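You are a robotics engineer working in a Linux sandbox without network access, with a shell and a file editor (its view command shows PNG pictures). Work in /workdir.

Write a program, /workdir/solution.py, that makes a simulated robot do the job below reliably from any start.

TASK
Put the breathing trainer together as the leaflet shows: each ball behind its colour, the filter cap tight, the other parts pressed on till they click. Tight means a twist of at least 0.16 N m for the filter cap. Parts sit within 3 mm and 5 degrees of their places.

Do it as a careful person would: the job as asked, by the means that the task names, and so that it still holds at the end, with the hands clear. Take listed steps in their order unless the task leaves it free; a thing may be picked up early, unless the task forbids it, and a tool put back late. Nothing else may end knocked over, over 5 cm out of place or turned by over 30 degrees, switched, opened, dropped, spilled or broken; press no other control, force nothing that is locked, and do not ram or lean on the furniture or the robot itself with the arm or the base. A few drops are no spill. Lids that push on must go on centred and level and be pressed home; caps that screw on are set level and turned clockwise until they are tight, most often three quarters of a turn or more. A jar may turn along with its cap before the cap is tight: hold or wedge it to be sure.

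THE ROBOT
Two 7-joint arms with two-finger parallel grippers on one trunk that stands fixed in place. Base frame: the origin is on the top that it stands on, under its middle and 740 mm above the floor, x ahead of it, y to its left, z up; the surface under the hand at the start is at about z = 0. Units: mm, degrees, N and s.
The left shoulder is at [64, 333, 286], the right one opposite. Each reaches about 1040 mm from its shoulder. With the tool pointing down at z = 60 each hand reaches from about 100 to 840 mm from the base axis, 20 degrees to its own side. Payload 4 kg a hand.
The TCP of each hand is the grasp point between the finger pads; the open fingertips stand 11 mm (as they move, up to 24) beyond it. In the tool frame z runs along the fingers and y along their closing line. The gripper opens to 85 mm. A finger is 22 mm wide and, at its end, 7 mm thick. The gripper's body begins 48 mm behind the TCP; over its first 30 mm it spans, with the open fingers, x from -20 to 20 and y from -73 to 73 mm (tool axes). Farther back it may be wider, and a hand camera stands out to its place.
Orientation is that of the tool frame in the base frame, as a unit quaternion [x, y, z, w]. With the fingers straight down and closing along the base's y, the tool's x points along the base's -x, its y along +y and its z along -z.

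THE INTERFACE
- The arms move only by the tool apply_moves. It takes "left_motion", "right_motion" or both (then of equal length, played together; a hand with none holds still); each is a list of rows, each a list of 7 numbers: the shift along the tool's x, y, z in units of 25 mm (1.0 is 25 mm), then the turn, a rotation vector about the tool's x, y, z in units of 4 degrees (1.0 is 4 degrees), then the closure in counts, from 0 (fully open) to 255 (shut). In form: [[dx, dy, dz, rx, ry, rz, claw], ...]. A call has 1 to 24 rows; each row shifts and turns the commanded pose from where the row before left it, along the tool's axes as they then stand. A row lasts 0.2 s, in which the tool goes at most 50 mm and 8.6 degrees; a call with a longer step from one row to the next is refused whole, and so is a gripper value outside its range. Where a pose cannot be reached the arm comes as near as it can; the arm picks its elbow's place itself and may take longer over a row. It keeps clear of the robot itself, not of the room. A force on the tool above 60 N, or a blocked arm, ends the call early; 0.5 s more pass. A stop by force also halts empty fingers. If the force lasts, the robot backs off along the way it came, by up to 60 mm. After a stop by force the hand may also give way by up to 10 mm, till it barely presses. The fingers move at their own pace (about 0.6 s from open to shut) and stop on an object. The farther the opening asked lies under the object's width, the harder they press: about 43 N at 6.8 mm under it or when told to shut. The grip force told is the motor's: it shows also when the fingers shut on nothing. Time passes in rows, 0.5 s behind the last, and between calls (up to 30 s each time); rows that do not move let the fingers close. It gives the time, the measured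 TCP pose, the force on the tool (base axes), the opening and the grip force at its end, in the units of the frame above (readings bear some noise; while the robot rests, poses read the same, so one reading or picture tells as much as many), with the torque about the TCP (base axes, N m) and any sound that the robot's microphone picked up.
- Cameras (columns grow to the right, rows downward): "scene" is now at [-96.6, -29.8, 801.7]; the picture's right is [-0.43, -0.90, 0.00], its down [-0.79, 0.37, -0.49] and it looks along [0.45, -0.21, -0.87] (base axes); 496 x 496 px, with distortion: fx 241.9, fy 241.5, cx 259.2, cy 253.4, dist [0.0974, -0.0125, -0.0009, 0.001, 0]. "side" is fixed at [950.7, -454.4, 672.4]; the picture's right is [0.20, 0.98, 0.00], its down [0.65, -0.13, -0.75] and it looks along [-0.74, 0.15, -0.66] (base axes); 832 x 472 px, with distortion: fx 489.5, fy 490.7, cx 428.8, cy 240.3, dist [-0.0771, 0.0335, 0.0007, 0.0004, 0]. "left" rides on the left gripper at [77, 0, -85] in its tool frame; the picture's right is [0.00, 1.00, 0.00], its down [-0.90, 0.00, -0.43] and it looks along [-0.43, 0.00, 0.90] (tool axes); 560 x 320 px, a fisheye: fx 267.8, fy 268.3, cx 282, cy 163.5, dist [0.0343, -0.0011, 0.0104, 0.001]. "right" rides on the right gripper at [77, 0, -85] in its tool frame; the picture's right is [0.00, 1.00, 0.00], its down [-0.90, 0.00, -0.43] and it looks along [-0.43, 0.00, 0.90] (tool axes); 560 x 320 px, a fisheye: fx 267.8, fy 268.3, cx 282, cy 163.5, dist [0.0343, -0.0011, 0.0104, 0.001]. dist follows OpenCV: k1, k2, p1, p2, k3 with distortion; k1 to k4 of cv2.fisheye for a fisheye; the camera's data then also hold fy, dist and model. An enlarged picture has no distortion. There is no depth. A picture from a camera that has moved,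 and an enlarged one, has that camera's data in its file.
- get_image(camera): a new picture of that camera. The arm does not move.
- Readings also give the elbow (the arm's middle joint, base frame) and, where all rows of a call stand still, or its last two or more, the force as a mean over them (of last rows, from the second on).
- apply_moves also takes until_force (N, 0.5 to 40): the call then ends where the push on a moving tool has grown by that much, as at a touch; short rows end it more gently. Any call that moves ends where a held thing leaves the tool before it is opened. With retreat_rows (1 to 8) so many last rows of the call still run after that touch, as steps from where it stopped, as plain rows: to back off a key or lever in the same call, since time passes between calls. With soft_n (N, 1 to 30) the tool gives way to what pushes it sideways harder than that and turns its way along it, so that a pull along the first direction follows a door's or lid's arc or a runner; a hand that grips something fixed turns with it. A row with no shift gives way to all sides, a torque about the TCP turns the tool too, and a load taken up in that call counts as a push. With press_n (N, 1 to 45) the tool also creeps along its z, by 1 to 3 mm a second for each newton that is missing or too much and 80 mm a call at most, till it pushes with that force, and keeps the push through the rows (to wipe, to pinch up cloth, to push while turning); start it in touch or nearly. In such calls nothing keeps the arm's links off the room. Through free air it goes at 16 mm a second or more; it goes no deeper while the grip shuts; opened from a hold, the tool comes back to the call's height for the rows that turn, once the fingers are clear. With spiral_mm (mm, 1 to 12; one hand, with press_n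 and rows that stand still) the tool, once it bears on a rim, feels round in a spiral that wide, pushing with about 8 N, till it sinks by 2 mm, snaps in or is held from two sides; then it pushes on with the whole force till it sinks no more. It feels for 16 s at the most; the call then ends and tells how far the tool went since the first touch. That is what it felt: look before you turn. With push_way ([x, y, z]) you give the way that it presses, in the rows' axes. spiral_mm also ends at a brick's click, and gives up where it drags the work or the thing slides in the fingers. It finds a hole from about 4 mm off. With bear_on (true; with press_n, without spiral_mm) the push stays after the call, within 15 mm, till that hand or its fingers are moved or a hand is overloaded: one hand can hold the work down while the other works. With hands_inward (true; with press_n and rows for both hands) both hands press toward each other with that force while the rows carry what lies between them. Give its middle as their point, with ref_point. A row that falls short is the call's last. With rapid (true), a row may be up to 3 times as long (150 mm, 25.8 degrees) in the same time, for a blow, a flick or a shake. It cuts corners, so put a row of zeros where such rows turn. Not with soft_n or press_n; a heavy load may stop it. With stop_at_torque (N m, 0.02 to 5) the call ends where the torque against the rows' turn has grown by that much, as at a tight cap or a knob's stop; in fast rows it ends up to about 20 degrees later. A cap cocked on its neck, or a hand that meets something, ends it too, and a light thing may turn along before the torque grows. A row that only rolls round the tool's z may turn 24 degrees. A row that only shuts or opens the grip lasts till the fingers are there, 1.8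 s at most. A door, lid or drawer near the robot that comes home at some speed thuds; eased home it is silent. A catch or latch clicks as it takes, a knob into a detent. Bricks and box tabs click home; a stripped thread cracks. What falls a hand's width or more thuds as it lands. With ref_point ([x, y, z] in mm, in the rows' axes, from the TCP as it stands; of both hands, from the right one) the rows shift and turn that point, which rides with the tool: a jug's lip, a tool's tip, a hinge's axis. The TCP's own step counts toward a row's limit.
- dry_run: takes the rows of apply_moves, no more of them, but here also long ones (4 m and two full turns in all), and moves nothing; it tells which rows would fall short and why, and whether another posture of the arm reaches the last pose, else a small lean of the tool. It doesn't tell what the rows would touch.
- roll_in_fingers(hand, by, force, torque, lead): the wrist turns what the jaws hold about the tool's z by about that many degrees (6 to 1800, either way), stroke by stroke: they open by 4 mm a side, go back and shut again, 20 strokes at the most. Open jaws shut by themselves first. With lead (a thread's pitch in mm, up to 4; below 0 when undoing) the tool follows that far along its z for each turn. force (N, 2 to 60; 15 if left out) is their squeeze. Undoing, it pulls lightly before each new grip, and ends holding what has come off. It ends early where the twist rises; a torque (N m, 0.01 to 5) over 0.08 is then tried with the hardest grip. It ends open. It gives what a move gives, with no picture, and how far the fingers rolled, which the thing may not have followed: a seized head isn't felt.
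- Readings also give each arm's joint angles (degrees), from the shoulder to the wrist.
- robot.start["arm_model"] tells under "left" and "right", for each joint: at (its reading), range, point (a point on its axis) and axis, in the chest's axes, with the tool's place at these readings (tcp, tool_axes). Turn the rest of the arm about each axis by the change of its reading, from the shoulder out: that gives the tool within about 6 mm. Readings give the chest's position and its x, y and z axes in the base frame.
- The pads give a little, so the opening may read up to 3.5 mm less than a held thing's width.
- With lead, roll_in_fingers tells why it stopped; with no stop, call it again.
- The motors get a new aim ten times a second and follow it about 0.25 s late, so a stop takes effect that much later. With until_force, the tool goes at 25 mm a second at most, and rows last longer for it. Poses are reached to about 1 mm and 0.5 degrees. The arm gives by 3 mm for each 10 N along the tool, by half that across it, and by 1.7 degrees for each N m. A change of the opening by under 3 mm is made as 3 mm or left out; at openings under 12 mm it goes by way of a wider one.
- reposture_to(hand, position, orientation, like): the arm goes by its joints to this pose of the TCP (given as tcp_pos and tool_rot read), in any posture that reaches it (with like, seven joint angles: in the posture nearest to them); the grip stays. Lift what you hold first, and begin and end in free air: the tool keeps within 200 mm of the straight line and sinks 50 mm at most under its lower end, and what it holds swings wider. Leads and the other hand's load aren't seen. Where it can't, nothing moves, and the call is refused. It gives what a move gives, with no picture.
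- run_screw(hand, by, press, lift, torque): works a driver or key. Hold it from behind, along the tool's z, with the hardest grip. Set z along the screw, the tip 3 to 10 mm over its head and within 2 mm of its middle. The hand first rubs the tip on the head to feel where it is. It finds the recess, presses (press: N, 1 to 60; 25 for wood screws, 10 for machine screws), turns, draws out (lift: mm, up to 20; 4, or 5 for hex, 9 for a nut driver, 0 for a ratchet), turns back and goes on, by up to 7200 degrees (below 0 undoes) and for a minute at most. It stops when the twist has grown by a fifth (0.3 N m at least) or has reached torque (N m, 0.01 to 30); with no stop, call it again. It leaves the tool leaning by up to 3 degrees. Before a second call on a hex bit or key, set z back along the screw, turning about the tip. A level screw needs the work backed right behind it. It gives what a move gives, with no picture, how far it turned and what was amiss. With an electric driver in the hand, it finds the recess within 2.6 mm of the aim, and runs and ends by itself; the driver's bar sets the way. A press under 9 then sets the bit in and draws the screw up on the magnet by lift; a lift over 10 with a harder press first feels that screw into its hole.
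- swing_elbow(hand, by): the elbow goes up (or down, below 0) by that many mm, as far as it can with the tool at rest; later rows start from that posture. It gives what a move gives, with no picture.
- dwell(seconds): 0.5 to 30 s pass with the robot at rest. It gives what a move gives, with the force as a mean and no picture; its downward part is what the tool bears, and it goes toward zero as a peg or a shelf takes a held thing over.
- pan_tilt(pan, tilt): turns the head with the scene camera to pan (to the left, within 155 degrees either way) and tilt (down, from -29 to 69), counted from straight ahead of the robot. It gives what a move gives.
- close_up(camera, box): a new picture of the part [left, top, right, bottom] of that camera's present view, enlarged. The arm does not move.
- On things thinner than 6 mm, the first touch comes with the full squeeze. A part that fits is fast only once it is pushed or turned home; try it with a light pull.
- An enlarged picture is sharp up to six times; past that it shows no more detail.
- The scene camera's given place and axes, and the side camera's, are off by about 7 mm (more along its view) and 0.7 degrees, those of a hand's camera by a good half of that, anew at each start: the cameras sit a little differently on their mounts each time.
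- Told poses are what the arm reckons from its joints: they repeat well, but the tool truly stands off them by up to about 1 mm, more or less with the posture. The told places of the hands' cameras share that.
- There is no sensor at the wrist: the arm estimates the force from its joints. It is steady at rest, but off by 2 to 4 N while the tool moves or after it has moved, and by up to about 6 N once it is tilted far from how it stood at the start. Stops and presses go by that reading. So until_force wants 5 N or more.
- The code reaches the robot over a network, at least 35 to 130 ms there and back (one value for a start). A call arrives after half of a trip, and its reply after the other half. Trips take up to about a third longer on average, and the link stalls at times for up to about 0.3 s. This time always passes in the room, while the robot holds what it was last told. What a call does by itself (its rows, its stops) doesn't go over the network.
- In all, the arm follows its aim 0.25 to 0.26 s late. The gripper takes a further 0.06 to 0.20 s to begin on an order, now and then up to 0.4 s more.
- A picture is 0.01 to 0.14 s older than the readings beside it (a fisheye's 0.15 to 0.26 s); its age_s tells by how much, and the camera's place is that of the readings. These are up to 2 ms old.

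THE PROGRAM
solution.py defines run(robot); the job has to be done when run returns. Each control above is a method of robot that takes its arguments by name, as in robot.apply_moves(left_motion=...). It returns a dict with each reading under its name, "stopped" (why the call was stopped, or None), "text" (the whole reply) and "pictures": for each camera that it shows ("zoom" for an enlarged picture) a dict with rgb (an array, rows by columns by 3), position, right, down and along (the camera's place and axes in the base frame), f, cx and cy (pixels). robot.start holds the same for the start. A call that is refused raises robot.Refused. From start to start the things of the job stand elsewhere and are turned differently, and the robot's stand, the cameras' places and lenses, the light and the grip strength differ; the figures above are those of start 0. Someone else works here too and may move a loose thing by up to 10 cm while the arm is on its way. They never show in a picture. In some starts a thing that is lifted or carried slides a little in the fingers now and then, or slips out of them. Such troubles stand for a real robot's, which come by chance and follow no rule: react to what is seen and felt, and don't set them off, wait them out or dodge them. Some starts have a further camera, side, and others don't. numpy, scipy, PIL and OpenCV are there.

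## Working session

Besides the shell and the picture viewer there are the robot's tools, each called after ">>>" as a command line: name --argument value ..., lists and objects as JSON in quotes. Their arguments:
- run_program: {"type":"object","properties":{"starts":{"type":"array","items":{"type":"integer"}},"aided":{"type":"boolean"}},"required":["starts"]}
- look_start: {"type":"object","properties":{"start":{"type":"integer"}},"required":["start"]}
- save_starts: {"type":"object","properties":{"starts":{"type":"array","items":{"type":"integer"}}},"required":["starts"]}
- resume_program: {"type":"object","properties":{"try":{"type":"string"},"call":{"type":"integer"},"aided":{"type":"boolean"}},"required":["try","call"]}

Start 0 reads:
t: 0.0
left_tcp_pos: [375.3, -26.5, 272.3]
left_tool_rot: [0.0, 1.0, 0.0, 0.0]
left_ft_force: [0.0, 0.0, 0.0]
left_ft_torque: [0.0, 0.0, 0.0]
left_width: 85.2
left_grasp_force: 0.0
left_joint angles: [50.6, 24.3, 3.4, 81.8, -1.5, 73.9, 133.0]
left_elbow: [174.1, 198.9, 669.0]
right_tcp_pos: [407.2, -456.2, 306.5]
right_tool_rot: [0.0, 1.0, 0.0, 0.0]
right_ft_force: [0.0, 0.0, 0.0]
right_ft_torque: [0.0, 0.0, 0.0]
right_width: 85.2
right_grasp_force: 0.1
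right_joint angles: [34.7, 16.0, 70.9, 98.2, -15.5, 76.9, -141.0]
right_elbow: [165.0, -269.0, 688.9]
chest position: [0.2, 0.0, 285.7]
chest axes: [[1.0, -0.0002, 0.0], [0.0002, 1.0, 0.0], [0.0, 0.0, 1.0]]
head pan, tilt: [-25.2, 60.5]
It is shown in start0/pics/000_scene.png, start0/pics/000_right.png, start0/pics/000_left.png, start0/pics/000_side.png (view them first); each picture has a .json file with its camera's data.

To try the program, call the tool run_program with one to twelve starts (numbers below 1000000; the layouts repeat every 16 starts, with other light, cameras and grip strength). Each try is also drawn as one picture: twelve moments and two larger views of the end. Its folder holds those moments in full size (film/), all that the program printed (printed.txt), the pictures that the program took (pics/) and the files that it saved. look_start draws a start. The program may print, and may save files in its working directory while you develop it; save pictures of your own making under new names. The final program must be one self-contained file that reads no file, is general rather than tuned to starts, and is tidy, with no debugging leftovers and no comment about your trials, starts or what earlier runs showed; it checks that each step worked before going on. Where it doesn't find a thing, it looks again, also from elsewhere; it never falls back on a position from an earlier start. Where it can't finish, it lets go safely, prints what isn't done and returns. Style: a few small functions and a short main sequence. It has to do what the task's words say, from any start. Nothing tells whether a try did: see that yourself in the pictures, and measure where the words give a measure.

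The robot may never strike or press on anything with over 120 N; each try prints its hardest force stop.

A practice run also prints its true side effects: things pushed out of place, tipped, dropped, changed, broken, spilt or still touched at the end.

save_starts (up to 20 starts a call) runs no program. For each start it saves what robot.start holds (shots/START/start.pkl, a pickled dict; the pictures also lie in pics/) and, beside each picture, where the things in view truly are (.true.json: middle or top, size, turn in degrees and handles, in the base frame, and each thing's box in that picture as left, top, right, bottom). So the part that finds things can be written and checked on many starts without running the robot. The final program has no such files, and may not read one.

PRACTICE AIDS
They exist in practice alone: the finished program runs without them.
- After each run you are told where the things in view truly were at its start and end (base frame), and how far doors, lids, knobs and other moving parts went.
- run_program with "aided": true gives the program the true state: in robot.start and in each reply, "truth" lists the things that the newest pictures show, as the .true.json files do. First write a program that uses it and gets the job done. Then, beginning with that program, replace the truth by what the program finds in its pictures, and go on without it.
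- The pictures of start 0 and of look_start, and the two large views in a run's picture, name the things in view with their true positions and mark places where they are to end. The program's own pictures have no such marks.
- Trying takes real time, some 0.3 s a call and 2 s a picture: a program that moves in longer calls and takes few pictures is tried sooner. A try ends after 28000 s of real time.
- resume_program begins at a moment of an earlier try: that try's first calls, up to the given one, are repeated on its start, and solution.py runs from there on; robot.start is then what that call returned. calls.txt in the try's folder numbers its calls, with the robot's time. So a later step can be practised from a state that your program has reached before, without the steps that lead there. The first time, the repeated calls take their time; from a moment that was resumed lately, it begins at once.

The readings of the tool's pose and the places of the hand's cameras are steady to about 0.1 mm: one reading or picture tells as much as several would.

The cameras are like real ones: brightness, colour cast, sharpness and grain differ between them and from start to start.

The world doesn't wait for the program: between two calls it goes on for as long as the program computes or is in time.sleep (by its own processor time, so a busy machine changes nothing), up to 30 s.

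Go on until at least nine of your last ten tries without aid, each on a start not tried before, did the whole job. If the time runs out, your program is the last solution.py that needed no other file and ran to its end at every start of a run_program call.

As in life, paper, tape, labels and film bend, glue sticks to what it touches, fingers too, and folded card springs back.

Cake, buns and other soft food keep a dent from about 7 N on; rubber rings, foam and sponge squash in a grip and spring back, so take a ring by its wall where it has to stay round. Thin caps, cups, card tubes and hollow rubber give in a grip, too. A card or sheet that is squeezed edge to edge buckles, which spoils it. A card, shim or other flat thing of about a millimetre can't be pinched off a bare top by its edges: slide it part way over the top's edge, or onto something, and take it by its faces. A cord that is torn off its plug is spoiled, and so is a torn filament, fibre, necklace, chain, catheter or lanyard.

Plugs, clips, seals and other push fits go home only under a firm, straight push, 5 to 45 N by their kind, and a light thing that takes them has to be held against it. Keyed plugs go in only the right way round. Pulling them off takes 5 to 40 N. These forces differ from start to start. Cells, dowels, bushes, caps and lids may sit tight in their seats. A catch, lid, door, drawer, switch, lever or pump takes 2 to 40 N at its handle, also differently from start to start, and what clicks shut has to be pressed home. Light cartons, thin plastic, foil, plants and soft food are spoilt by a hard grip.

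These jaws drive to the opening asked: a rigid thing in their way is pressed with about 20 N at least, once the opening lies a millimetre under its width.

```bash
cd /workdir; ls -laR . | head -50; cat start0/pics/*.json
```

```text
.:
total 16
drwxr-xr-x  4 agent agent 4096 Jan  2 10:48 .
drwxr-xr-x 22 root  root  4096 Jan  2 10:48 ..
drwxr-xr-x  2 agent agent 4096 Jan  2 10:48 pics
drwxr-xr-x  3 agent agent 4096 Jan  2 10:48 start0

./pics:
total 8
drwxr-xr-x 2 agent agent 4096 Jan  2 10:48 .
drwxr-xr-x 4 agent agent 4096 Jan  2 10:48 ..

./start0:
total 12
drwxr-xr-x 3 agent agent 4096 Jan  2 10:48 .
drwxr-xr-x 4 agent agent 4096 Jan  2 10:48 ..
drwxr-xr-x 2 agent agent 4096 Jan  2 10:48 pics

./start0/pics:
total 1392
drwxr-xr-x 2 agent agent   4096 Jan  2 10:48 .
drwxr-xr-x 3 agent agent   4096 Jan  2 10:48 ..
-rw-r--r-- 1 agent agent    266 Jan  1  1970 000_left.json
-rw-r--r-- 1 agent agent 240158 Jan  1  1970 000_left.png
-rw-r--r-- 1 agent agent    263 Jan  1  1970 000_right.json
-rw-r--r-- 1 agent agent 251903 Jan  1  1970 000_right.png
-rw-r--r-- 1 agent agent    274 Jan  1  1970 000_scene.json
-rw-r--r-- 1 agent agent 388796 Jan  1  1970 000_scene.png
-rw-r--r-- 1 agent agent    272 Jan  1  1970 000_side.json
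-rw-r--r-- 1 agent agent 514839 Jan  1  1970 000_side.png
{"position": [299.8, -26.5, 357.1], "right": [0.0003, 1.0, -0.0006], "down": [0.903, 0.0001, 0.4297], "along": [0.4297, -0.0008, -0.903], "f": 267.8, "cx": 282.0, "cy": 163.5, "fy": 268.3, "dist": [0.0343, -0.0011, 0.0104, 0.001], "model": "fisheye", "age_s": 0.163}{"position": [330.4, -455.4, 390.6], "right": [-0.0003, 1.0, -0.0002], "down": [0.9028, 0.0003, 0.43], "along": [0.43, -0.0, -0.9028], "f": 267.8, "cx": 282.0, "cy": 163.5, "fy": 268.3, "dist": [0.0343, -0.0011, 0.0104, 0.001], "model": "fisheye", "age_s": 0.228}{"position": [-96.6, -29.8, 801.7], "right": [-0.4264, -0.9045, 0.0], "down": [-0.7874, 0.3712, -0.4921], "along": [0.4451, -0.2098, -0.8706], "f": 241.9, "cx": 259.2, "cy": 253.4, "fy": 241.5, "dist": [0.0974, -0.0125, -0.0009, 0.001, 0], "model": "radial", "age_s": 0.022}{"position": [950.7, -454.4, 672.4], "right": [0.1972, 0.9804, 0.0], "down": [0.6482, -0.1304, -0.7502], "along": [-0.7354, 0.148, -0.6612], "f": 489.5, "cx": 428.8, "cy": 240.3, "fy": 490.7, "dist": [-0.0771, 0.0335, 0.0007, 0.0004, 0], "model": "radial", "age_s": 0.031}
```

View /workdir/start0/pics/000_scene.png

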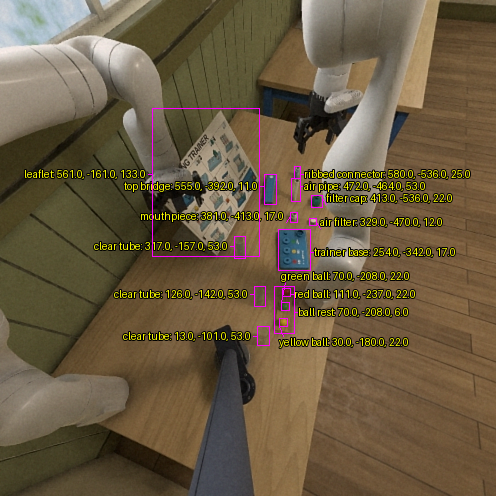

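View /workdir/start0/pics/000_right.png

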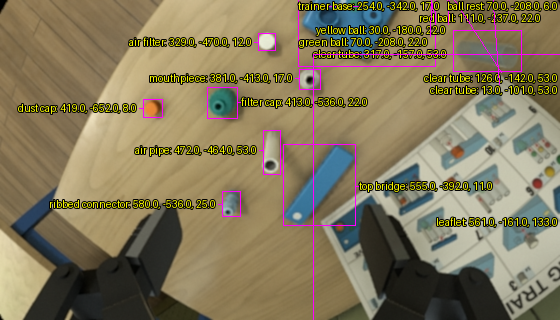

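View /workdir/start0/pics/000_left.png

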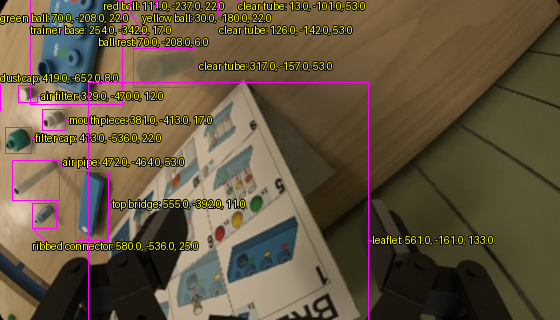

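View /workdir/start0/pics/000_side.png

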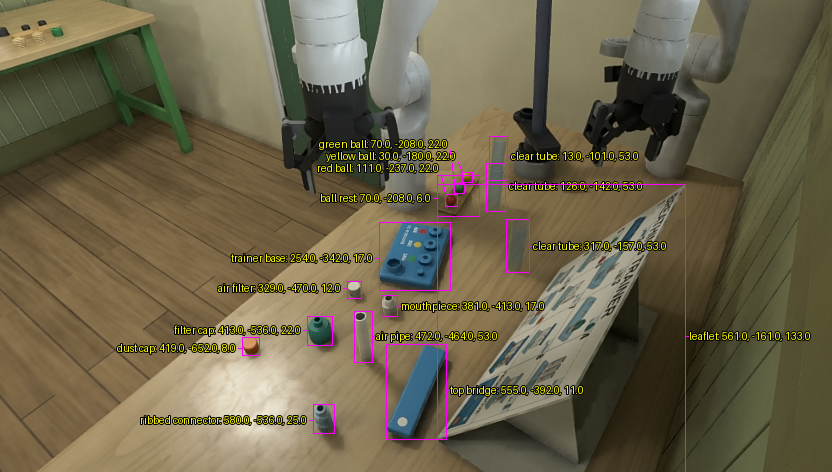

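>>> save_starts --starts '[0,1,2,3,4,5,6,7,8,9,10,11,12,13,14,15]'

```text
shots/0: start.pkl, pics/000_scene.true.json, pics/000_right.true.json, pics/000_left.true.json, pics/000_side.true.json
shots/1: start.pkl, pics/000_scene.true.json, pics/000_right.true.json, pics/000_left.true.json, pics/000_side.true.json
shots/2: start.pkl, pics/000_scene.true.json, pics/000_right.true.json, pics/000_left.true.json, pics/000_side.true.json
shots/3: start.pkl, pics/000_scene.true.json, pics/000_right.true.json, pics/000_left.true.json, pics/000_side.true.json
shots/4: start.pkl, pics/000_scene.true.json, pics/000_right.true.json, pics/000_left.true.json, pics/000_side.true.json
shots/5: start.pkl, pics/000_scene.true.json, pics/000_right.true.json, pics/000_left.true.json, pics/000_side.true.json
shots/6: start.pkl, pics/000_scene.true.json, pics/000_right.true.json, pics/000_left.true.json, pics/000_side.true.json
shots/7: start.pkl, pics/000_scene.true.json, pics/000_right.true.json, pics/000_left.true.json, pics/000_side.true.json
shots/8: start.pkl, pics/000_scene.true.json, pics/000_right.true.json, pics/000_left.true.json, pics/000_side.true.json
shots/9: start.pkl, pics/000_scene.true.json, pics/000_right.true.json, pics/000_left.true.json, pics/000_side.true.json
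shots/10: start.pkl, pics/000_scene.true.json, pics/000_right.true.json, pics/000_left.true.json, pics/000_side.true.json
shots/11: start.pkl, pics/000_scene.true.json, pics/000_right.true.json, pics/000_left.true.json, pics/000_side.true.json
shots/12: start.pkl, pics/000_scene.true.json, pics/000_right.true.json, pics/000_left.true.json, pics/000_side.true.json
shots/13: start.pkl, pics/000_scene.true.json, pics/000_right.true.json, pics/000_left.true.json, pics/000_side.true.json
shots/14: start.pkl, pics/000_scene.true.json, pics/000_right.true.json, pics/000_left.true.json, pics/000_side.true.json
shots/15: start.pkl, pics/000_scene.true.json, pics/000_right.true.json, pics/000_left.true.json, pics/000_side.true.json
```

```bash
cd /workdir; ls shots shots/0 shots/0/pics; cat shots/0/pics/*scene*.true.json; nproc; free -g; python3 -c "import cv2,scipy,numpy,sys;print(cv2.__version__,scipy.__version__,numpy.__version__,sys.version)"; pip list 2>/dev/null
```

```text
shots:
0
1
10
11
12
13
14
15
2
3
4
5
6
7
8
9

shots/0:
pics
start.pkl

shots/0/pics:
000_left.json
000_left.png
000_left.true.json
000_right.json
000_right.png
000_right.true.json
000_scene.json
000_scene.png
000_scene.true.json
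000_side.json
000_side.png
000_side.true.json
{"time_s": 0.0, "things": [{"name": "trainer base", "centre": [254.0, -342.0, 17.0], "size": [166.0, 106.0, 34.0], "yaw": -25.0, "tilt": 0, "foot_top_z": [0.0, 34.0], "box": [278, 229, 310, 270]}, {"name": "red ball", "centre": [111.0, -237.0, 22.0], "size": [25.0, 25.0, 25.0], "yaw": 55.0, "tilt": 0, "foot_top_z": [9.0, 34.0], "box": [282, 288, 290, 296]}, {"name": "yellow ball", "centre": [30.0, -180.0, 22.0], "size": [25.0, 25.0, 25.0], "yaw": 55.0, "tilt": 0, "foot_top_z": [9.0, 34.0], "box": [279, 318, 287, 326]}, {"name": "green ball", "centre": [70.0, -208.0, 22.0], "size": [25.0, 25.0, 25.0], "yaw": 55.0, "tilt": 0, "foot_top_z": [9.0, 34.0], "box": [281, 302, 289, 310]}, {"name": "air filter", "centre": [329.0, -470.0, 12.0], "size": [22.0, 22.0, 24.0], "yaw": 31.0, "tilt": 0, "foot_top_z": [0.0, 24.0], "box": [309, 218, 316, 225]}, {"name": "clear tube", "centre": [317.0, -157.0, 53.0], "size": [32.0, 32.0, 105.0], "yaw": -48.0, "tilt": 0, "foot_top_z": [0.0, 105.0], "box": [234, 236, 245, 258]}, {"name": "clear tube", "centre": [126.0, -142.0, 53.0], "size": [32.0, 32.0, 105.0], "yaw": -16.0, "tilt": 0, "foot_top_z": [0.0, 105.0], "box": [254, 286, 265, 306]}, {"name": "clear tube", "centre": [13.0, -101.0, 53.0], "size": [32.0, 32.0, 105.0], "yaw": -80.0, "tilt": 0, "foot_top_z": [0.0, 105.0], "box": [257, 326, 269, 345]}, {"name": "air pipe", "centre": [472.0, -464.0, 53.0], "size": [19.0, 19.0, 105.0], "yaw": -66.0, "tilt": 0, "foot_top_z": [0.0, 105.0], "box": [291, 178, 300, 201]}, {"name": "top bridge", "centre": [555.0, -392.0, 11.0], "size": [156.0, 38.0, 22.0], "yaw": -32.0, "tilt": 0, "foot_top_z": [0.0, 22.0], "box": [264, 174, 276, 204]}, {"name": "filter cap", "centre": [413.0, -536.0, 22.0], "size": [39.0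, 39.0, 44.0], "yaw": 61.0, "tilt": 0, "foot_top_z": [0.0, 44.0], "box": [311, 195, 322, 207]}, {"name": "ribbed connector", "centre": [580.0, -536.0, 25.0], "size": [23.0, 23.0, 50.0], "yaw": -67.0, "tilt": 0, "foot_top_z": [0.0, 50.0], "box": [294, 166, 300, 178]}, {"name": "mouthpiece", "centre": [381.0, -413.0, 17.0], "size": [28.0, 28.0, 34.0], "yaw": -43.0, "tilt": 0, "foot_top_z": [0.0, 35.0], "box": [290, 212, 297, 222]}, {"name": "dust cap", "centre": [419.0, -652.0, 8.0], "size": [24.0, 24.0, 16.0], "yaw": -79.0, "tilt": 0, "foot_top_z": [0.0, 17.0]}, {"name": "leaflet", "centre": [561.0, -161.0, 133.0], "size": [420.0, 193.0, 265.0], "yaw": -47.0, "tilt": 0, "foot_top_z": [0.0, 265.0], "box": [152, 108, 259, 256]}, {"name": "ball rest", "centre": [70.0, -208.0, 6.0], "size": [150.0, 44.0, 12.0], "yaw": -35.0, "tilt": 0, "foot_top_z": [0.0, 12.0], "box": [274, 286, 294, 333]}]}2
               total        used        free      shared  buff/cache   available
Mem:               3           0           3           0           0           3
Swap:              0           0           0
4.12.0 1.16.1 2.3.5 3.13.15 (main, Aug  5 2026, 12:25:43) [GCC 15.3.0]
```

```bash
cd /workdir; cat > /tmp/a.py <<'E'
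import pickle,json,glob,numpy as np
s=pickle.load(open('shots/0/start.pkl','rb'))
for k,v in s.items():
    if k=='pictures':
        for c,p in v.items(): print(c,{a:(b if a!='rgb' else b.shape) for a,b in p.items()})
    else: print(k,v)
for i in range(16):
    T={}
    for f in glob.glob(f'shots/{i}/pics/*.true.json'):
        for t in json.load(open(f))['things']:
            T[(t['name'],tuple(t['centre']))]=t
    s=pickle.load(open(f'shots/{i}/start.pkl','rb'))
    print('---',i,list(s['pictures']),s['left_tcp_pos'],s['right_tcp_pos'],s['chest position'],s['head pan, tilt'])
    for k in sorted(T): t=T[k];print('  ',t['name'],t['centre'],t['size'],t['yaw'],t['tilt'],{a:b for a,b in t.items() if a not in('name','centre','size','yaw','tilt','box','foot_top_z')})
E
python3 /tmp/a.py
```

```text
stopped None
text t: 0.0
left_tcp_pos: [375.3, -26.5, 272.3]
left_tool_rot: [0.0, 1.0, 0.0, 0.0]
left_ft_force: [0.0, 0.0, 0.0]
left_ft_torque: [0.0, 0.0, 0.0]
left_width: 85.2
left_grasp_force: 0.0
left_joint angles: [50.6, 24.3, 3.4, 81.8, -1.5, 73.9, 133.0]
left_elbow: [174.1, 198.9, 669.0]
right_tcp_pos: [407.2, -456.2, 306.5]
right_tool_rot: [0.0, 1.0, 0.0, 0.0]
right_ft_force: [0.0, 0.0, 0.0]
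right_ft_torque: [0.0, 0.0, 0.0]
right_width: 85.2
right_grasp_force: 0.1
right_joint angles: [34.7, 16.0, 70.9, 98.2, -15.5, 76.9, -141.0]
right_elbow: [165.0, -269.0, 688.9]
chest position: [0.2, 0.0, 285.7]
chest axes: [[1.0, -0.0002, 0.0], [0.0002, 1.0, 0.0], [0.0, 0.0, 1.0]]
head pan, tilt: [-25.2, 60.5]
t 0.0
left_tcp_pos [375.3, -26.5, 272.3]
left_tool_rot [0.0, 1.0, 0.0, 0.0]
left_ft_force [0.0, 0.0, 0.0]
left_ft_torque [0.0, 0.0, 0.0]
left_width 85.2
left_grasp_force 0.0
left_joint angles [50.6, 24.3, 3.4, 81.8, -1.5, 73.9, 133.0]
left_elbow [174.1, 198.9, 669.0]
right_tcp_pos [407.2, -456.2, 306.5]
right_tool_rot [0.0, 1.0, 0.0, 0.0]
right_ft_force [0.0, 0.0, 0.0]
right_ft_torque [0.0, 0.0, 0.0]
right_width 85.2
right_grasp_force 0.1
right_joint angles [34.7, 16.0, 70.9, 98.2, -15.5, 76.9, -141.0]
right_elbow [165.0, -269.0, 688.9]
chest position [0.2, 0.0, 285.7]
chest axes [[1.0, -0.0002, 0.0], [0.0002, 1.0, 0.0], [0.0, 0.0, 1.0]]
head pan, tilt [-25.2, 60.5]
scene {'position': array([-96.6, -29.8, 801.7]), 'right': array([-0.4264, -0.9045,  0.    ]), 'down': array([-0.7874,  0.3712, -0.4921]), 'along': array([ 0.4451, -0.2098, -0.8706]), 'f': 241.9, 'cx': 259.2, 'cy': 253.4, 'fy': 241.5, 'dist': array([ 0.0974, -0.0125, -0.0009,  0.001 ,  0.    ]), 'model': 'radial', 'age_s': 0.022, 'rgb': (496, 496, 3)}
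right {'position': array([ 330.4, -455.4,  390.6]), 'right': array([-3.e-04,  1.e+00, -2.e-04]), 'down': array([9.028e-01, 3.000e-04, 4.300e-01]), 'along': array([ 0.43  , -0.    , -0.9028]), 'f': 267.8, 'cx': 282.0, 'cy': 163.5, 'fy': 268.3, 'dist': array([ 0.0343, -0.0011,  0.0104,  0.001 ]), 'model': 'fisheye', 'age_s': 0.228, 'rgb': (320, 560, 3)}
left {'position': array([299.8, -26.5, 357.1]), 'right': array([ 3.e-04,  1.e+00, -6.e-04]), 'down': array([9.030e-01, 1.000e-04, 4.297e-01]), 'along': array([ 4.297e-01, -8.000e-04, -9.030e-01]), 'f': 267.8, 'cx': 282.0, 'cy': 163.5, 'fy': 268.3, 'dist': array([ 0.0343, -0.0011,  0.0104,  0.001 ]), 'model': 'fisheye', 'age_s': 0.163, 'rgb': (320, 560, 3)}
side {'position': array([ 950.7, -454.4,  672.4]), 'right': array([0.1972, 0.9804, 0.    ]), 'down': array([ 0.6482, -0.1304, -0.7502]), 'along': array([-0.7354,  0.148 , -0.6612]), 'f': 489.5, 'cx': 428.8, 'cy': 240.3, 'fy': 490.7, 'dist': array([-0.0771,  0.0335,  0.0007,  0.0004,  0.    ]), 'model': 'radial', 'age_s': 0.031, 'rgb': (472, 832, 3)}
arm_model {'left': {'at': [50.56, 24.3, 3.41, 81.82, -1.48, 73.91, 132.98], 'range': [[-175.0, 175.0], [-126.0, 126.0], [-175.0, 175.0], [2.0, 145.0], [-175.0, 175.0], [-117.0, 117.0], [-175.0, 175.0]], 'point': [[60.0, 330.0, -128.3], [64.2, 333.4, 0.0], [124.1, 270.6, 191.8], [174.3, 199.4, 383.4], [306.1, 48.5, 325.5], [375.3, -26.1, 296.2], [375.2, -26.3, 128.7]], 'axis': [[0.0, 0.0, -1.0], [0.7723, 0.6352, 0.0], [0.2614, -0.3178, 0.9114], [0.7365, 0.676, 0.0245], [0.6547, -0.7033, -0.2769], [0.7319, 0.6814, -0.0003], [0.0, -0.0004, -1.0]], 'slides': [False, False, False, False, False, False, False], 'tcp': [375.2, -26.3, -13.3], 'tool_axes': [[-1.0, 0.0004, 0.0], [0.0004, 1.0, -0.0004], [0.0, -0.0004, -1.0]]}, 'right': {'at':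 [34.74, 15.96, 70.87, 98.19, -15.47, 76.92, -141.02], 'range': [[-175.0, 175.0], [-126.0, 126.0], [-175.0, 175.0], [2.0, 145.0], [-175.0, 175.0], [-117.0, 117.0], [-175.0, 175.0]], 'point': [[60.0, -330.0, -128.3], [63.1, -334.4, 0.0], [114.2, -306.7, 202.3], [165.4, -268.7, 402.9], [326.7, -391.4, 354.1], [407.0, -456.2, 330.1], [407.1, -456.1, 162.7]], 'axis': [[0.0, 0.0, 1.0], [-0.5699, 0.8217, 0.0], [-0.226, -0.1567, -0.9614], [0.5596, 0.787, -0.2598], [-0.757, 0.613, 0.2263], [0.6293, 0.7772, -0.0001], [0.0, 0.0001, 1.0]], 'slides': [False, False, False, False, False, False, False], 'tcp': [407.1, -456.1, 20.6], 'tool_axes': [[-1.0, 0.0003, 0.0], [0.0003, 1.0, -0.0001], [0.0, -0.0001, -1.0]]}}
--- 0 ['scene', 'right', 'left', 'side'] [375.3, -26.5, 272.3] [407.2, -456.2, 306.5] [0.2, 0.0, 285.7] [-25.2, 60.5]
   air filter [329.0, -470.0, 12.0] [22.0, 22.0, 24.0] 31.0 0 {}
   air pipe [472.0, -464.0, 53.0] [19.0, 19.0, 105.0] -66.0 0 {}
   ball rest [70.0, -208.0, 6.0] [150.0, 44.0, 12.0] -35.0 0 {}
   clear tube [13.0, -101.0, 53.0] [32.0, 32.0, 105.0] -80.0 0 {}
   clear tube [126.0, -142.0, 53.0] [32.0, 32.0, 105.0] -16.0 0 {}
   clear tube [317.0, -157.0, 53.0] [32.0, 32.0, 105.0] -48.0 0 {}
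   dust cap [419.0, -652.0, 8.0] [24.0, 24.0, 16.0] -79.0 0 {}
   filter cap [413.0, -536.0, 22.0] [39.0, 39.0, 44.0] 61.0 0 {}
   green ball [70.0, -208.0, 22.0] [25.0, 25.0, 25.0] 55.0 0 {}
   leaflet [561.0, -161.0, 133.0] [420.0, 193.0, 265.0] -47.0 0 {}
   mouthpiece [381.0, -413.0, 17.0] [28.0, 28.0, 34.0] -43.0 0 {}
   red ball [111.0, -237.0, 22.0] [25.0, 25.0, 25.0] 55.0 0 {}
   ribbed connector [580.0, -536.0, 25.0] [23.0, 23.0, 50.0] -67.0 0 {}
   top bridge [555.0, -392.0, 11.0] [156.0, 38.0, 22.0] -32.0 0 {}
   trainer base [254.0, -342.0, 17.0] [166.0, 106.0, 34.0] -25.0 0 {}
   yellow ball [30.0, -180.0, 22.0] [25.0, 25.0, 25.0] 55.0 0 {}
--- 1 ['scene', 'right', 'left', 'side'] [543.5, -4.7, 300.0] [435.8, -460.8, 314.6] [0.1, -0.0, 285.9] [-19.9, 53.3]
   air filter [350.0, -490.0, 12.0] [22.0, 22.0, 24.0] 46.0 0 {}
   air pipe [401.0, -279.0, 53.0] [19.0, 19.0, 105.0] -45.0 0 {}
   clear tube [164.0, -145.0, 53.0] [32.0, 32.0, 105.0] -23.0 0 {}
   clear tube [210.0, -110.0, 53.0] [32.0, 32.0, 105.0] -55.0 0 {}
   clear tube [232.0, -12.0, 53.0] [32.0, 32.0, 105.0] -75.0 0 {}
   dust cap [311.0, -617.0, 8.0] [24.0, 24.0, 16.0] -76.0 0 {}
   filter cap [413.0, -419.0, 22.0] [39.0, 39.0, 44.0] 66.0 0 {}
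   green ball [103.0, -223.0, 22.0] [25.0, 25.0, 25.0] 64.0 0 {}
   leaflet [550.0, -197.0, 133.0] [420.0, 193.0, 265.0] -40.0 0 {}
   mouthpiece [185.0, -473.0, 17.0] [28.0, 28.0, 34.0] -46.0 0 {}
   red ball [148.0, -245.0, 22.0] [25.0, 25.0, 25.0] 64.0 0 {}
   ribbed connector [448.0, -571.0, 25.0] [23.0, 23.0, 50.0] -76.0 0 {}
   top bridge [553.0, -469.0, 11.0] [156.0, 38.0, 22.0] -63.0 0 {}
   trainer base [285.0, -311.0, 17.0] [166.0, 106.0, 34.0] -32.0 0 {}
   yellow ball [58.0, -202.0, 22.0] [25.0, 25.0, 25.0] 64.0 0 {}
--- 2 ['scene', 'right', 'left', 'side'] [457.2, -46.2, 249.0] [475.3, -583.4, 253.0] [0.1, 0.1, 285.7] [-40.0, 62.5]
   air filter [376.0, -437.0, 12.0] [22.0, 22.0, 24.0] 75.0 0 {}
   air pipe [419.0, -396.0, 53.0] [19.0, 19.0, 105.0] -71.0 0 {}
   ball rest [145.0, -191.0, 6.0] [150.0, 44.0, 12.0] -58.0 0 {}
   clear tube [90.0, -43.0, 53.0] [32.0, 32.0, 105.0] -49.0 0 {}
   clear tube [175.0, -91.0, 53.0] [32.0, 32.0, 105.0] -50.0 0 {}
   clear tube [250.0, -143.0, 53.0] [32.0, 32.0, 105.0] -41.0 0 {}
   dust cap [446.0, -614.0, 8.0] [24.0, 24.0, 16.0] -42.0 0 {}
   filter cap [464.0, -506.0, 22.0] [39.0, 39.0, 44.0] 12.0 0 {}
   green ball [145.0, -191.0, 22.0] [25.0, 25.0, 25.0] 32.0 0 {}
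   leaflet [518.0, -114.0, 133.0] [420.0, 193.0, 265.0] -31.0 0 {}
   mouthpiece [336.0, -553.0, 17.0] [28.0, 28.0, 34.0] -49.0 0 {}
   red ball [171.0, -233.0, 22.0] [25.0, 25.0, 25.0] 32.0 0 {}
   ribbed connector [557.0, -556.0, 25.0] [23.0, 23.0, 50.0] -30.0 0 {}
   top bridge [574.0, -479.0, 11.0] [156.0, 38.0, 22.0] -40.0 0 {}
   trainer base [306.0, -320.0, 17.0] [166.0, 106.0, 34.0] -39.0 0 {}
   yellow ball [118.0, -148.0, 22.0] [25.0, 25.0, 25.0] 32.0 0 {}
--- 3 ['scene', 'right', 'left', 'side'] [373.3, -50.7, 244.3] [164.5, -653.6, 331.0] [0.0, -0.0, 285.8] [-27.0, 60.4]
   air filter [281.0, -527.0, 12.0] [22.0, 22.0, 24.0] 31.0 0 {}
   air pipe [453.0, -399.0, 53.0] [19.0, 19.0, 105.0] -29.0 0 {}
   ball rest [39.0, -162.0, 6.0] [150.0, 44.0, 12.0] -81.0 0 {}
   clear tube [113.0, -43.0, 53.0] [32.0, 32.0, 105.0] -39.0 0 {}
   clear tube [169.0, -261.0, 53.0] [32.0, 32.0, 105.0] -35.0 0 {}
   clear tube [221.0, -149.0, 53.0] [32.0, 32.0, 105.0] -78.0 0 {}
   dust cap [386.0, -502.0, 8.0] [24.0, 24.0, 16.0] -32.0 0 {}
   filter cap [443.0, -552.0, 22.0] [39.0, 39.0, 44.0] 48.0 0 {}
   green ball [39.0, -162.0, 22.0] [25.0, 25.0, 25.0] 9.0 0 {}
   leaflet [523.0, -168.0, 133.0] [420.0, 193.0, 265.0] -49.0 0 {}
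   mouthpiece [352.0, -558.0, 17.0] [28.0, 28.0, 34.0] -59.0 0 {}
   red ball [47.0, -212.0, 22.0] [25.0, 25.0, 25.0] 9.0 0 {}
   ribbed connector [392.0, -674.0, 25.0] [23.0, 23.0, 50.0] -62.0 0 {}
   top bridge [562.0, -559.0, 11.0] [156.0, 38.0, 22.0] -39.0 0 {}
   trainer base [325.0, -299.0, 17.0] [166.0, 106.0, 34.0] -15.0 0 {}
   yellow ball [31.0, -113.0, 22.0] [25.0, 25.0, 25.0] 9.0 0 {}
--- 4 ['scene', 'right', 'left', 'side'] [428.4, 457.2, 278.8] [371.8, 63.4, 309.1] [0.0, 0.2, 285.9] [24.9, 61.6]
   air filter [125.0, 165.0, 12.0] [22.0, 22.0, 24.0] -52.0 0 {}
   air pipe [169.0, 118.0, 53.0] [19.0, 19.0, 105.0] -149.0 0 {}
   ball rest [394.0, 517.0, 6.0] [150.0, 44.0, 12.0] -155.0 0 {}
   clear tube [312.0, 428.0, 53.0] [32.0, 32.0, 105.0] -125.0 0 {}
   clear tube [362.0, 372.0, 53.0] [32.0, 32.0, 105.0] -139.0 0 {}
   clear tube [550.0, 545.0, 53.0] [32.0, 32.0, 105.0] -131.0 0 {}
   dust cap [-41.0, 221.0, 8.0] [24.0, 24.0, 16.0] -171.0 0 {}
   filter cap [46.0, 178.0, 22.0] [39.0, 39.0, 44.0] -59.0 0 {}
   green ball [394.0, 517.0, 22.0] [25.0, 25.0, 25.0] -65.0 0 {}
   leaflet [472.0, 63.0, 133.0] [420.0, 193.0, 265.0] -128.0 0 {}
   mouthpiece [92.0, 245.0, 17.0] [28.0, 28.0, 34.0] -108.0 0 {}
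   red ball [349.0, 496.0, 22.0] [25.0, 25.0, 25.0] -65.0 0 {}
   ribbed connector [95.0, 128.0, 25.0] [23.0, 23.0, 50.0] -105.0 0 {}
   top bridge [234.0, 81.0, 11.0] [156.0, 38.0, 22.0] -125.0 0 {}
   trainer base [230.0, 303.0, 17.0] [166.0, 106.0, 34.0] -158.0 0 {}
   yellow ball [439.0, 538.0, 22.0] [25.0, 25.0, 25.0] -65.0 0 {}
--- 5 ['scene', 'right', 'left', 'side'] [542.9, -26.8, 315.5] [432.7, -455.0, 322.0] [0.0, -0.0, 285.7] [-38.6, 67.1]
   air filter [362.0, -462.0, 12.0] [22.0, 22.0, 24.0] 63.0 0 {}
   air pipe [462.0, -459.0, 53.0] [19.0, 19.0, 105.0] -68.0 0 {}
   clear tube [62.0, -77.0, 53.0] [32.0, 32.0, 105.0] -16.0 0 {}
   clear tube [215.0, -83.0, 53.0] [32.0, 32.0, 105.0] -56.0 0 {}
   clear tube [275.0, -181.0, 53.0] [32.0, 32.0, 105.0] -65.0 0 {}
   dust cap [393.0, -638.0, 8.0] [24.0, 24.0, 16.0] -70.0 0 {}
   filter cap [449.0, -530.0, 22.0] [39.0, 39.0, 44.0] 32.0 0 {}
   green ball [139.0, -179.0, 22.0] [25.0, 25.0, 25.0] 51.0 0 {}
   leaflet [441.0, -68.0, 133.0] [420.0, 193.0, 265.0] -35.0 0 {}
   mouthpiece [342.0, -534.0, 17.0] [28.0, 28.0, 34.0] -45.0 0 {}
   red ball [178.0, -211.0, 22.0] [25.0, 25.0, 25.0] 51.0 0 {}
   ribbed connector [307.0, -584.0, 25.0] [23.0, 23.0, 50.0] -23.0 0 {}
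   top bridge [617.0, -426.0, 11.0] [156.0, 38.0, 22.0] -32.0 0 {}
   trainer base [268.0, -362.0, 17.0] [166.0, 106.0, 34.0] -36.0 0 {}
   yellow ball [100.0, -148.0, 22.0] [25.0, 25.0, 25.0] 51.0 0 {}
--- 6 ['scene', 'right', 'left', 'side'] [543.1, -21.0, 304.3] [429.9, -594.7, 291.5] [0.1, 0.0, 285.8] [-35.0, 61.0]
   air filter [412.0, -352.0, 12.0] [22.0, 22.0, 24.0] 49.0 0 {}
   air pipe [431.0, -415.0, 53.0] [19.0, 19.0, 105.0] -31.0 0 {}
   clear tube [87.0, -119.0, 53.0] [32.0, 32.0, 105.0] -22.0 0 {}
   clear tube [156.0, -175.0, 53.0] [32.0, 32.0, 105.0] -30.0 0 {}
   clear tube [228.0, -49.0, 53.0] [32.0, 32.0, 105.0] -52.0 0 {}
   dust cap [437.0, -600.0, 8.0] [24.0, 24.0, 16.0] -73.0 0 {}
   filter cap [380.0, -510.0, 22.0] [39.0, 39.0, 44.0] 71.0 0 {}
   green ball [-5.0, -175.0, 22.0] [25.0, 25.0, 25.0] 8.0 0 {}
   leaflet [505.0, -148.0, 133.0] [420.0, 193.0, 265.0] -48.0 0 {}
   mouthpiece [285.0, -468.0, 17.0] [28.0, 28.0, 34.0] -17.0 0 {}
   red ball [2.0, -225.0, 22.0] [25.0, 25.0, 25.0] 8.0 0 {}
   ribbed connector [543.0, -496.0, 25.0] [23.0, 23.0, 50.0] -80.0 0 {}
   top bridge [567.0, -427.0, 11.0] [156.0, 38.0, 22.0] -49.0 0 {}
   trainer base [260.0, -265.0, 17.0] [166.0, 106.0, 34.0] -84.0 0 {}
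   yellow ball [-12.0, -126.0, 22.0] [25.0, 25.0, 25.0] 8.0 0 {}
--- 7 ['scene', 'right', 'left', 'side'] [542.4, -21.1, 283.1] [426.8, -558.4, 314.7] [-0.2, -0.0, 285.7] [-22.3, 57.8]
   air filter [273.0, -469.0, 12.0] [22.0, 22.0, 24.0] 61.0 0 {}
   air pipe [449.0, -387.0, 53.0] [19.0, 19.0, 105.0] -45.0 0 {}
   clear tube [140.0, -114.0, 53.0] [32.0, 32.0, 105.0] -15.0 0 {}
   clear tube [144.0, 20.0, 53.0] [32.0, 32.0, 105.0] -8.0 0 {}
   clear tube [228.0, -110.0, 53.0] [32.0, 32.0, 105.0] -54.0 0 {}
   dust cap [234.0, -545.0, 8.0] [24.0, 24.0, 16.0] -41.0 0 {}
   filter cap [379.0, -383.0, 22.0] [39.0, 39.0, 44.0] 35.0 0 {}
   green ball [87.0, -171.0, 22.0] [25.0, 25.0, 25.0] 41.0 0 {}
   leaflet [432.0, -123.0, 133.0] [420.0, 193.0, 265.0] -45.0 0 {}
   mouthpiece [303.0, -554.0, 17.0] [28.0, 28.0, 34.0] -20.0 0 {}
   red ball [119.0, -209.0, 22.0] [25.0, 25.0, 25.0] 41.0 0 {}
   ribbed connector [417.0, -440.0, 25.0] [23.0, 23.0, 50.0] -68.0 0 {}
   top bridge [543.0, -495.0, 11.0] [156.0, 38.0, 22.0] -27.0 0 {}
   trainer base [252.0, -298.0, 17.0] [166.0, 106.0, 34.0] -23.0 0 {}
   yellow ball [54.0, -133.0, 22.0] [25.0, 25.0, 25.0] 41.0 0 {}
--- 8 ['scene', 'right', 'left', 'side'] [373.6, -48.8, 278.3] [469.1, -553.0, 338.9] [-0.0, -0.1, 286.0] [-45.8, 66.1]
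   air filter [377.0, -416.0, 12.0] [22.0, 22.0, 24.0] 70.0 0 {}
   air pipe [386.0, -233.0, 53.0] [19.0, 19.0, 105.0] -62.0 0 {}
   clear tube [71.0, -52.0, 53.0] [32.0, 32.0, 105.0] -57.0 0 {}
   clear tube [111.0, -158.0, 53.0] [32.0, 32.0, 105.0] -70.0 0 {}
   clear tube [229.0, -135.0, 53.0] [32.0, 32.0, 105.0] -70.0 0 {}
   dust cap [357.0, -567.0, 8.0] [24.0, 24.0, 16.0] -61.0 0 {}
   filter cap [400.0, -490.0, 22.0] [39.0, 39.0, 44.0] 60.0 0 {}
   green ball [11.0, -172.0, 22.0] [25.0, 25.0, 25.0] 36.0 0 {}
   leaflet [539.0, -158.0, 133.0] [420.0, 193.0, 265.0] -53.0 0 {}
   mouthpiece [239.0, -498.0, 17.0] [28.0, 28.0, 34.0] -33.0 0 {}
   red ball [40.0, -212.0, 22.0] [25.0, 25.0, 25.0] 36.0 0 {}
   ribbed connector [434.0, -571.0, 25.0] [23.0, 23.0, 50.0] -26.0 0 {}
   top bridge [527.0, -458.0, 11.0] [156.0, 38.0, 22.0] -71.0 0 {}
   trainer base [287.0, -320.0, 17.0] [166.0, 106.0, 34.0] -10.0 0 {}
   yellow ball [-19.0, -131.0, 22.0] [25.0, 25.0, 25.0] 36.0 0 {}
--- 9 ['scene', 'right', 'left', 'side'] [451.9, -83.6, 299.4] [422.0, -622.7, 304.5] [-0.1, -0.1, 285.7] [-48.9, 60.1]
   air filter [320.0, -446.0, 12.0] [22.0, 22.0, 24.0] 39.0 0 {}
   air pipe [412.0, -373.0, 53.0] [19.0, 19.0, 105.0] -77.0 0 {}
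   clear tube [15.0, -88.0, 53.0] [32.0, 32.0, 105.0] -37.0 0 {}
   clear tube [166.0, -99.0, 53.0] [32.0, 32.0, 105.0] -21.0 0 {}
   clear tube [223.0, -158.0, 53.0] [32.0, 32.0, 105.0] -47.0 0 {}
   dust cap [341.0, -547.0, 8.0] [24.0, 24.0, 16.0] -75.0 0 {}
   filter cap [261.0, -485.0, 22.0] [39.0, 39.0, 44.0] 14.0 0 {}
   green ball [113.0, -147.0, 22.0] [25.0, 25.0, 25.0] 38.0 0 {}
   leaflet [369.0, -46.0, 133.0] [420.0, 193.0, 265.0] -37.0 0 {}
   mouthpiece [409.0, -459.0, 17.0] [28.0, 28.0, 34.0] -60.0 0 {}
   red ball [144.0, -186.0, 22.0] [25.0, 25.0, 25.0] 38.0 0 {}
   ribbed connector [457.0, -580.0, 25.0] [23.0, 23.0, 50.0] -61.0 0 {}
   top bridge [561.0, -431.0, 11.0] [156.0, 38.0, 22.0] -18.0 0 {}
   trainer base [286.0, -295.0, 17.0] [166.0, 106.0, 34.0] -18.0 0 {}
   yellow ball [82.0, -108.0, 22.0] [25.0, 25.0, 25.0] 38.0 0 {}
--- 10 ['scene', 'right', 'left', 'side'] [375.4, -33.3, 348.9] [409.9, -474.2, 278.6] [-0.1, -0.1, 285.9] [-31.4, 61.5]
   air filter [294.0, -486.0, 12.0] [22.0, 22.0, 24.0] 24.0 0 {}
   air pipe [384.0, -357.0, 53.0] [19.0, 19.0, 105.0] -69.0 0 {}
   clear tube [120.0, 11.0, 53.0] [32.0, 32.0, 105.0] -74.0 0 {}
   clear tube [147.0, -164.0, 53.0] [32.0, 32.0, 105.0] -62.0 0 {}
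   clear tube [194.0, -101.0, 53.0] [32.0, 32.0, 105.0] -29.0 0 {}
   dust cap [330.0, -640.0, 8.0] [24.0, 24.0, 16.0] -44.0 0 {}
   filter cap [440.0, -460.0, 22.0] [39.0, 39.0, 44.0] 57.0 0 {}
   green ball [26.0, -171.0, 22.0] [25.0, 25.0, 25.0] 37.0 0 {}
   leaflet [393.0, -83.0, 133.0] [420.0, 193.0, 265.0] -44.0 0 {}
   mouthpiece [226.0, -532.0, 17.0] [28.0, 28.0, 34.0] -45.0 0 {}
   red ball [56.0, -211.0, 22.0] [25.0, 25.0, 25.0] 37.0 0 {}
   ribbed connector [454.0, -382.0, 25.0] [23.0, 23.0, 50.0] -39.0 0 {}
   top bridge [587.0, -443.0, 11.0] [156.0, 38.0, 22.0] -5.0 0 {}
   trainer base [250.0, -280.0, 17.0] [166.0, 106.0, 34.0] -71.0 0 {}
   yellow ball [-4.0, -131.0, 22.0] [25.0, 25.0, 25.0] 37.0 0 {}
--- 11 ['scene', 'right', 'left', 'side'] [376.4, -5.7, 264.4] [431.3, -617.1, 242.1] [0.1, 0.1, 285.9] [-28.2, 64.5]
   air filter [264.0, -431.0, 12.0] [22.0, 22.0, 24.0] 25.0 0 {}
   air pipe [398.0, -304.0, 53.0] [19.0, 19.0, 105.0] -61.0 0 {}
   ball rest [65.0, -144.0, 6.0] [150.0, 44.0, 12.0] -56.0 0 {}
   clear tube [159.0, -280.0, 53.0] [32.0, 32.0, 105.0] -60.0 0 {}
   clear tube [170.0, -25.0, 53.0] [32.0, 32.0, 105.0] -29.0 0 {}
   clear tube [265.0, -169.0, 53.0] [32.0, 32.0, 105.0] -72.0 0 {}
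   dust cap [440.0, -517.0, 8.0] [24.0, 24.0, 16.0] -26.0 0 {}
   filter cap [449.0, -438.0, 22.0] [39.0, 39.0, 44.0] 7.0 0 {}
   green ball [65.0, -144.0, 22.0] [25.0, 25.0, 25.0] 34.0 0 {}
   leaflet [535.0, -121.0, 133.0] [420.0, 193.0, 265.0] -36.0 0 {}
   mouthpiece [252.0, -521.0, 17.0] [28.0, 28.0, 34.0] -64.0 0 {}
   red ball [93.0, -186.0, 22.0] [25.0, 25.0, 25.0] 34.0 0 {}
   ribbed connector [317.0, -592.0, 25.0] [23.0, 23.0, 50.0] -55.0 0 {}
   top bridge [585.0, -513.0, 11.0] [156.0, 38.0, 22.0] -15.0 0 {}
   trainer base [334.0, -359.0, 17.0] [166.0, 106.0, 34.0] -47.0 0 {}
   yellow ball [37.0, -103.0, 22.0] [25.0, 25.0, 25.0] 34.0 0 {}
--- 12 ['scene', 'right', 'left', 'side'] [452.0, -84.8, 243.5] [457.1, -504.9, 242.0] [0.1, -0.0, 285.9] [-42.9, 60.8]
   air filter [369.0, -406.0, 12.0] [22.0, 22.0, 24.0] 27.0 0 {}
   air pipe [416.0, -390.0, 53.0] [19.0, 19.0, 105.0] -37.0 0 {}
   clear tube [95.0, -5.0, 53.0] [32.0, 32.0, 105.0] -43.0 0 {}
   clear tube [140.0, -90.0, 53.0] [32.0, 32.0, 105.0] -42.0 0 {}
   clear tube [179.0, -160.0, 53.0] [32.0, 32.0, 105.0] -29.0 0 {}
   dust cap [285.0, -577.0, 8.0] [24.0, 24.0, 16.0] -76.0 0 {}
   filter cap [417.0, -522.0, 22.0] [39.0, 39.0, 44.0] 34.0 0 {}
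   green ball [47.0, -134.0, 22.0] [25.0, 25.0, 25.0] 48.0 0 {}
   leaflet [524.0, -199.0, 133.0] [420.0, 193.0, 265.0] -40.0 0 {}
   mouthpiece [266.0, -480.0, 17.0] [28.0, 28.0, 34.0] -27.0 0 {}
   red ball [84.0, -167.0, 22.0] [25.0, 25.0, 25.0] 48.0 0 {}
   ribbed connector [418.0, -602.0, 25.0] [23.0, 23.0, 50.0] -42.0 0 {}
   top bridge [500.0, -461.0, 11.0] [156.0, 38.0, 22.0] -23.0 0 {}
   trainer base [270.0, -310.0, 17.0] [166.0, 106.0, 34.0] -27.0 0 {}
   yellow ball [10.0, -100.0, 22.0] [25.0, 25.0, 25.0] 48.0 0 {}
--- 13 ['scene', 'right', 'left', 'side'] [540.6, -60.1, 319.5] [479.4, -579.8, 264.1] [-0.1, 0.0, 285.7] [-40.4, 55.5]
   air filter [343.0, -450.0, 12.0] [22.0, 22.0, 24.0] 23.0 0 {}
   air pipe [397.0, -319.0, 53.0] [19.0, 19.0, 105.0] -58.0 0 {}
   clear tube [193.0, -86.0, 53.0] [32.0, 32.0, 105.0] -37.0 0 {}
   clear tube [223.0, -37.0, 53.0] [32.0, 32.0, 105.0] -20.0 0 {}
   clear tube [263.0, -144.0, 53.0] [32.0, 32.0, 105.0] -36.0 0 {}
   dust cap [419.0, -465.0, 8.0] [24.0, 24.0, 16.0] -25.0 0 {}
   filter cap [391.0, -394.0, 22.0] [39.0, 39.0, 44.0] 65.0 0 {}
   green ball [81.0, -135.0, 22.0] [25.0, 25.0, 25.0] 50.0 0 {}
   leaflet [499.0, -153.0, 133.0] [420.0, 193.0, 265.0] -51.0 0 {}
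   mouthpiece [313.0, -550.0, 17.0] [28.0, 28.0, 34.0] -27.0 0 {}
   red ball [119.0, -167.0, 22.0] [25.0, 25.0, 25.0] 50.0 0 {}
   ribbed connector [458.0, -531.0, 25.0] [23.0, 23.0, 50.0] -51.0 0 {}
   top bridge [547.0, -507.0, 11.0] [156.0, 38.0, 22.0] -19.0 0 {}
   trainer base [230.0, -288.0, 17.0] [166.0, 106.0, 34.0] -61.0 0 {}
   yellow ball [43.0, -103.0, 22.0] [25.0, 25.0, 25.0] 50.0 0 {}
--- 14 ['scene', 'right', 'left', 'side'] [453.1, -77.9, 350.4] [429.2, -457.0, 253.2] [0.2, 0.2, 285.7] [-23.3, 63.0]
   air filter [294.0, -508.0, 12.0] [22.0, 22.0, 24.0] 49.0 0 {}
   air pipe [425.0, -266.0, 53.0] [19.0, 19.0, 105.0] -43.0 0 {}
   clear tube [72.0, -67.0, 53.0] [32.0, 32.0, 105.0] -24.0 0 {}
   clear tube [186.0, -108.0, 53.0] [32.0, 32.0, 105.0] -49.0 0 {}
   clear tube [231.0, -52.0, 53.0] [32.0, 32.0, 105.0] -50.0 0 {}
   dust cap [389.0, -514.0, 8.0] [24.0, 24.0, 16.0] -67.0 0 {}
   filter cap [400.0, -403.0, 22.0] [39.0, 39.0, 44.0] 13.0 0 {}
   green ball [98.0, -178.0, 22.0] [25.0, 25.0, 25.0] 44.0 0 {}
   leaflet [495.0, -148.0, 133.0] [420.0, 193.0, 265.0] -44.0 0 {}
   mouthpiece [245.0, -489.0, 17.0] [28.0, 28.0, 34.0] -51.0 0 {}
   red ball [133.0, -214.0, 22.0] [25.0, 25.0, 25.0] 44.0 0 {}
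   ribbed connector [435.0, -460.0, 25.0] [23.0, 23.0, 50.0] -79.0 0 {}
   top bridge [553.0, -511.0, 11.0] [156.0, 38.0, 22.0] -41.0 0 {}
   trainer base [299.0, -309.0, 17.0] [166.0, 106.0, 34.0] -57.0 0 {}
   yellow ball [64.0, -142.0, 22.0] [25.0, 25.0, 25.0] 44.0 0 {}
--- 15 ['scene', 'right', 'left', 'side'] [374.7, -30.4, 262.4] [386.1, -483.0, 304.8] [-0.0, -0.1, 285.8] [-26.8, 61.7]
   air filter [370.0, -428.0, 12.0] [22.0, 22.0, 24.0] 38.0 0 {}
   air pipe [424.0, -398.0, 53.0] [19.0, 19.0, 105.0] -32.0 0 {}
   ball rest [50.0, -147.0, 6.0] [150.0, 44.0, 12.0] -44.0 0 {}
   clear tube [143.0, -137.0, 53.0] [32.0, 32.0, 105.0] -58.0 0 {}
   clear tube [185.0, -22.0, 53.0] [32.0, 32.0, 105.0] -56.0 0 {}
   clear tube [227.0, -162.0, 53.0] [32.0, 32.0, 105.0] -60.0 0 {}
   dust cap [495.0, -546.0, 8.0] [24.0, 24.0, 16.0] -67.0 0 {}
   filter cap [265.0, -488.0, 22.0] [39.0, 39.0, 44.0] 35.0 0 {}
   green ball [50.0, -147.0, 22.0] [25.0, 25.0, 25.0] 46.0 0 {}
   leaflet [533.0, -167.0, 133.0] [420.0, 193.0, 265.0] -58.0 0 {}
   mouthpiece [324.0, -472.0, 17.0] [28.0, 28.0, 34.0] -45.0 0 {}
   red ball [86.0, -182.0, 22.0] [25.0, 25.0, 25.0] 46.0 0 {}
   ribbed connector [377.0, -522.0, 25.0] [23.0, 23.0, 50.0] -13.0 0 {}
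   top bridge [531.0, -459.0, 11.0] [156.0, 38.0, 22.0] -62.0 0 {}
   trainer base [309.0, -293.0, 17.0] [166.0, 106.0, 34.0] -19.0 0 {}
   yellow ball [15.0, -112.0, 22.0] [25.0, 25.0, 25.0] 46.0 0 {}
```

```bash
cd /workdir; cat > /tmp/a.py <<'E'
import cv2,numpy as np
for cam,sz in(('scene',(496,496)),('side',(624,354))):
    ims=[cv2.resize(cv2.imread(f'shots/{i}/pics/000_{cam}.png'),sz) for i in range(16)]
    for i,m in enumerate(ims): cv2.putText(m,str(i),(5,25),0,1,(0,255,255),2)
    cv2.imwrite(f'/tmp/m_{cam}.png',np.vstack([np.hstack(ims[r*4:r*4+4]) for r in range(4)]))
E
python3 /tmp/a.py
cat > solution.py <<'E'
def run(robot):
    r=robot.close_up(camera='side',box=[430,170,700,472]); print(r['text'])
    print({k:v for k,v in r['pictures']['zoom'].items() if k!='rgb'}, r['pictures']['zoom']['rgb'].shape)
    r=robot.close_up(camera='scene',box=[150,105,270,260])
    r=robot.close_up(camera='side',box=[360,200,480,310])
    r=robot.close_up(camera='side',box=[230,270,460,450])
    r=robot.close_up(camera='right',box=[130,0,400,240]); print(r['text'])
    print({k:v for k,v in r['pictures']['zoom'].items() if k!='rgb'}, r['pictures']['zoom']['rgb'].shape)
    r=robot.close_up(camera='left',box=[80,80,380,320])
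    r=robot.close_up(camera='right',box=[320,90,560,320])
E
```

```text
(no output)
```

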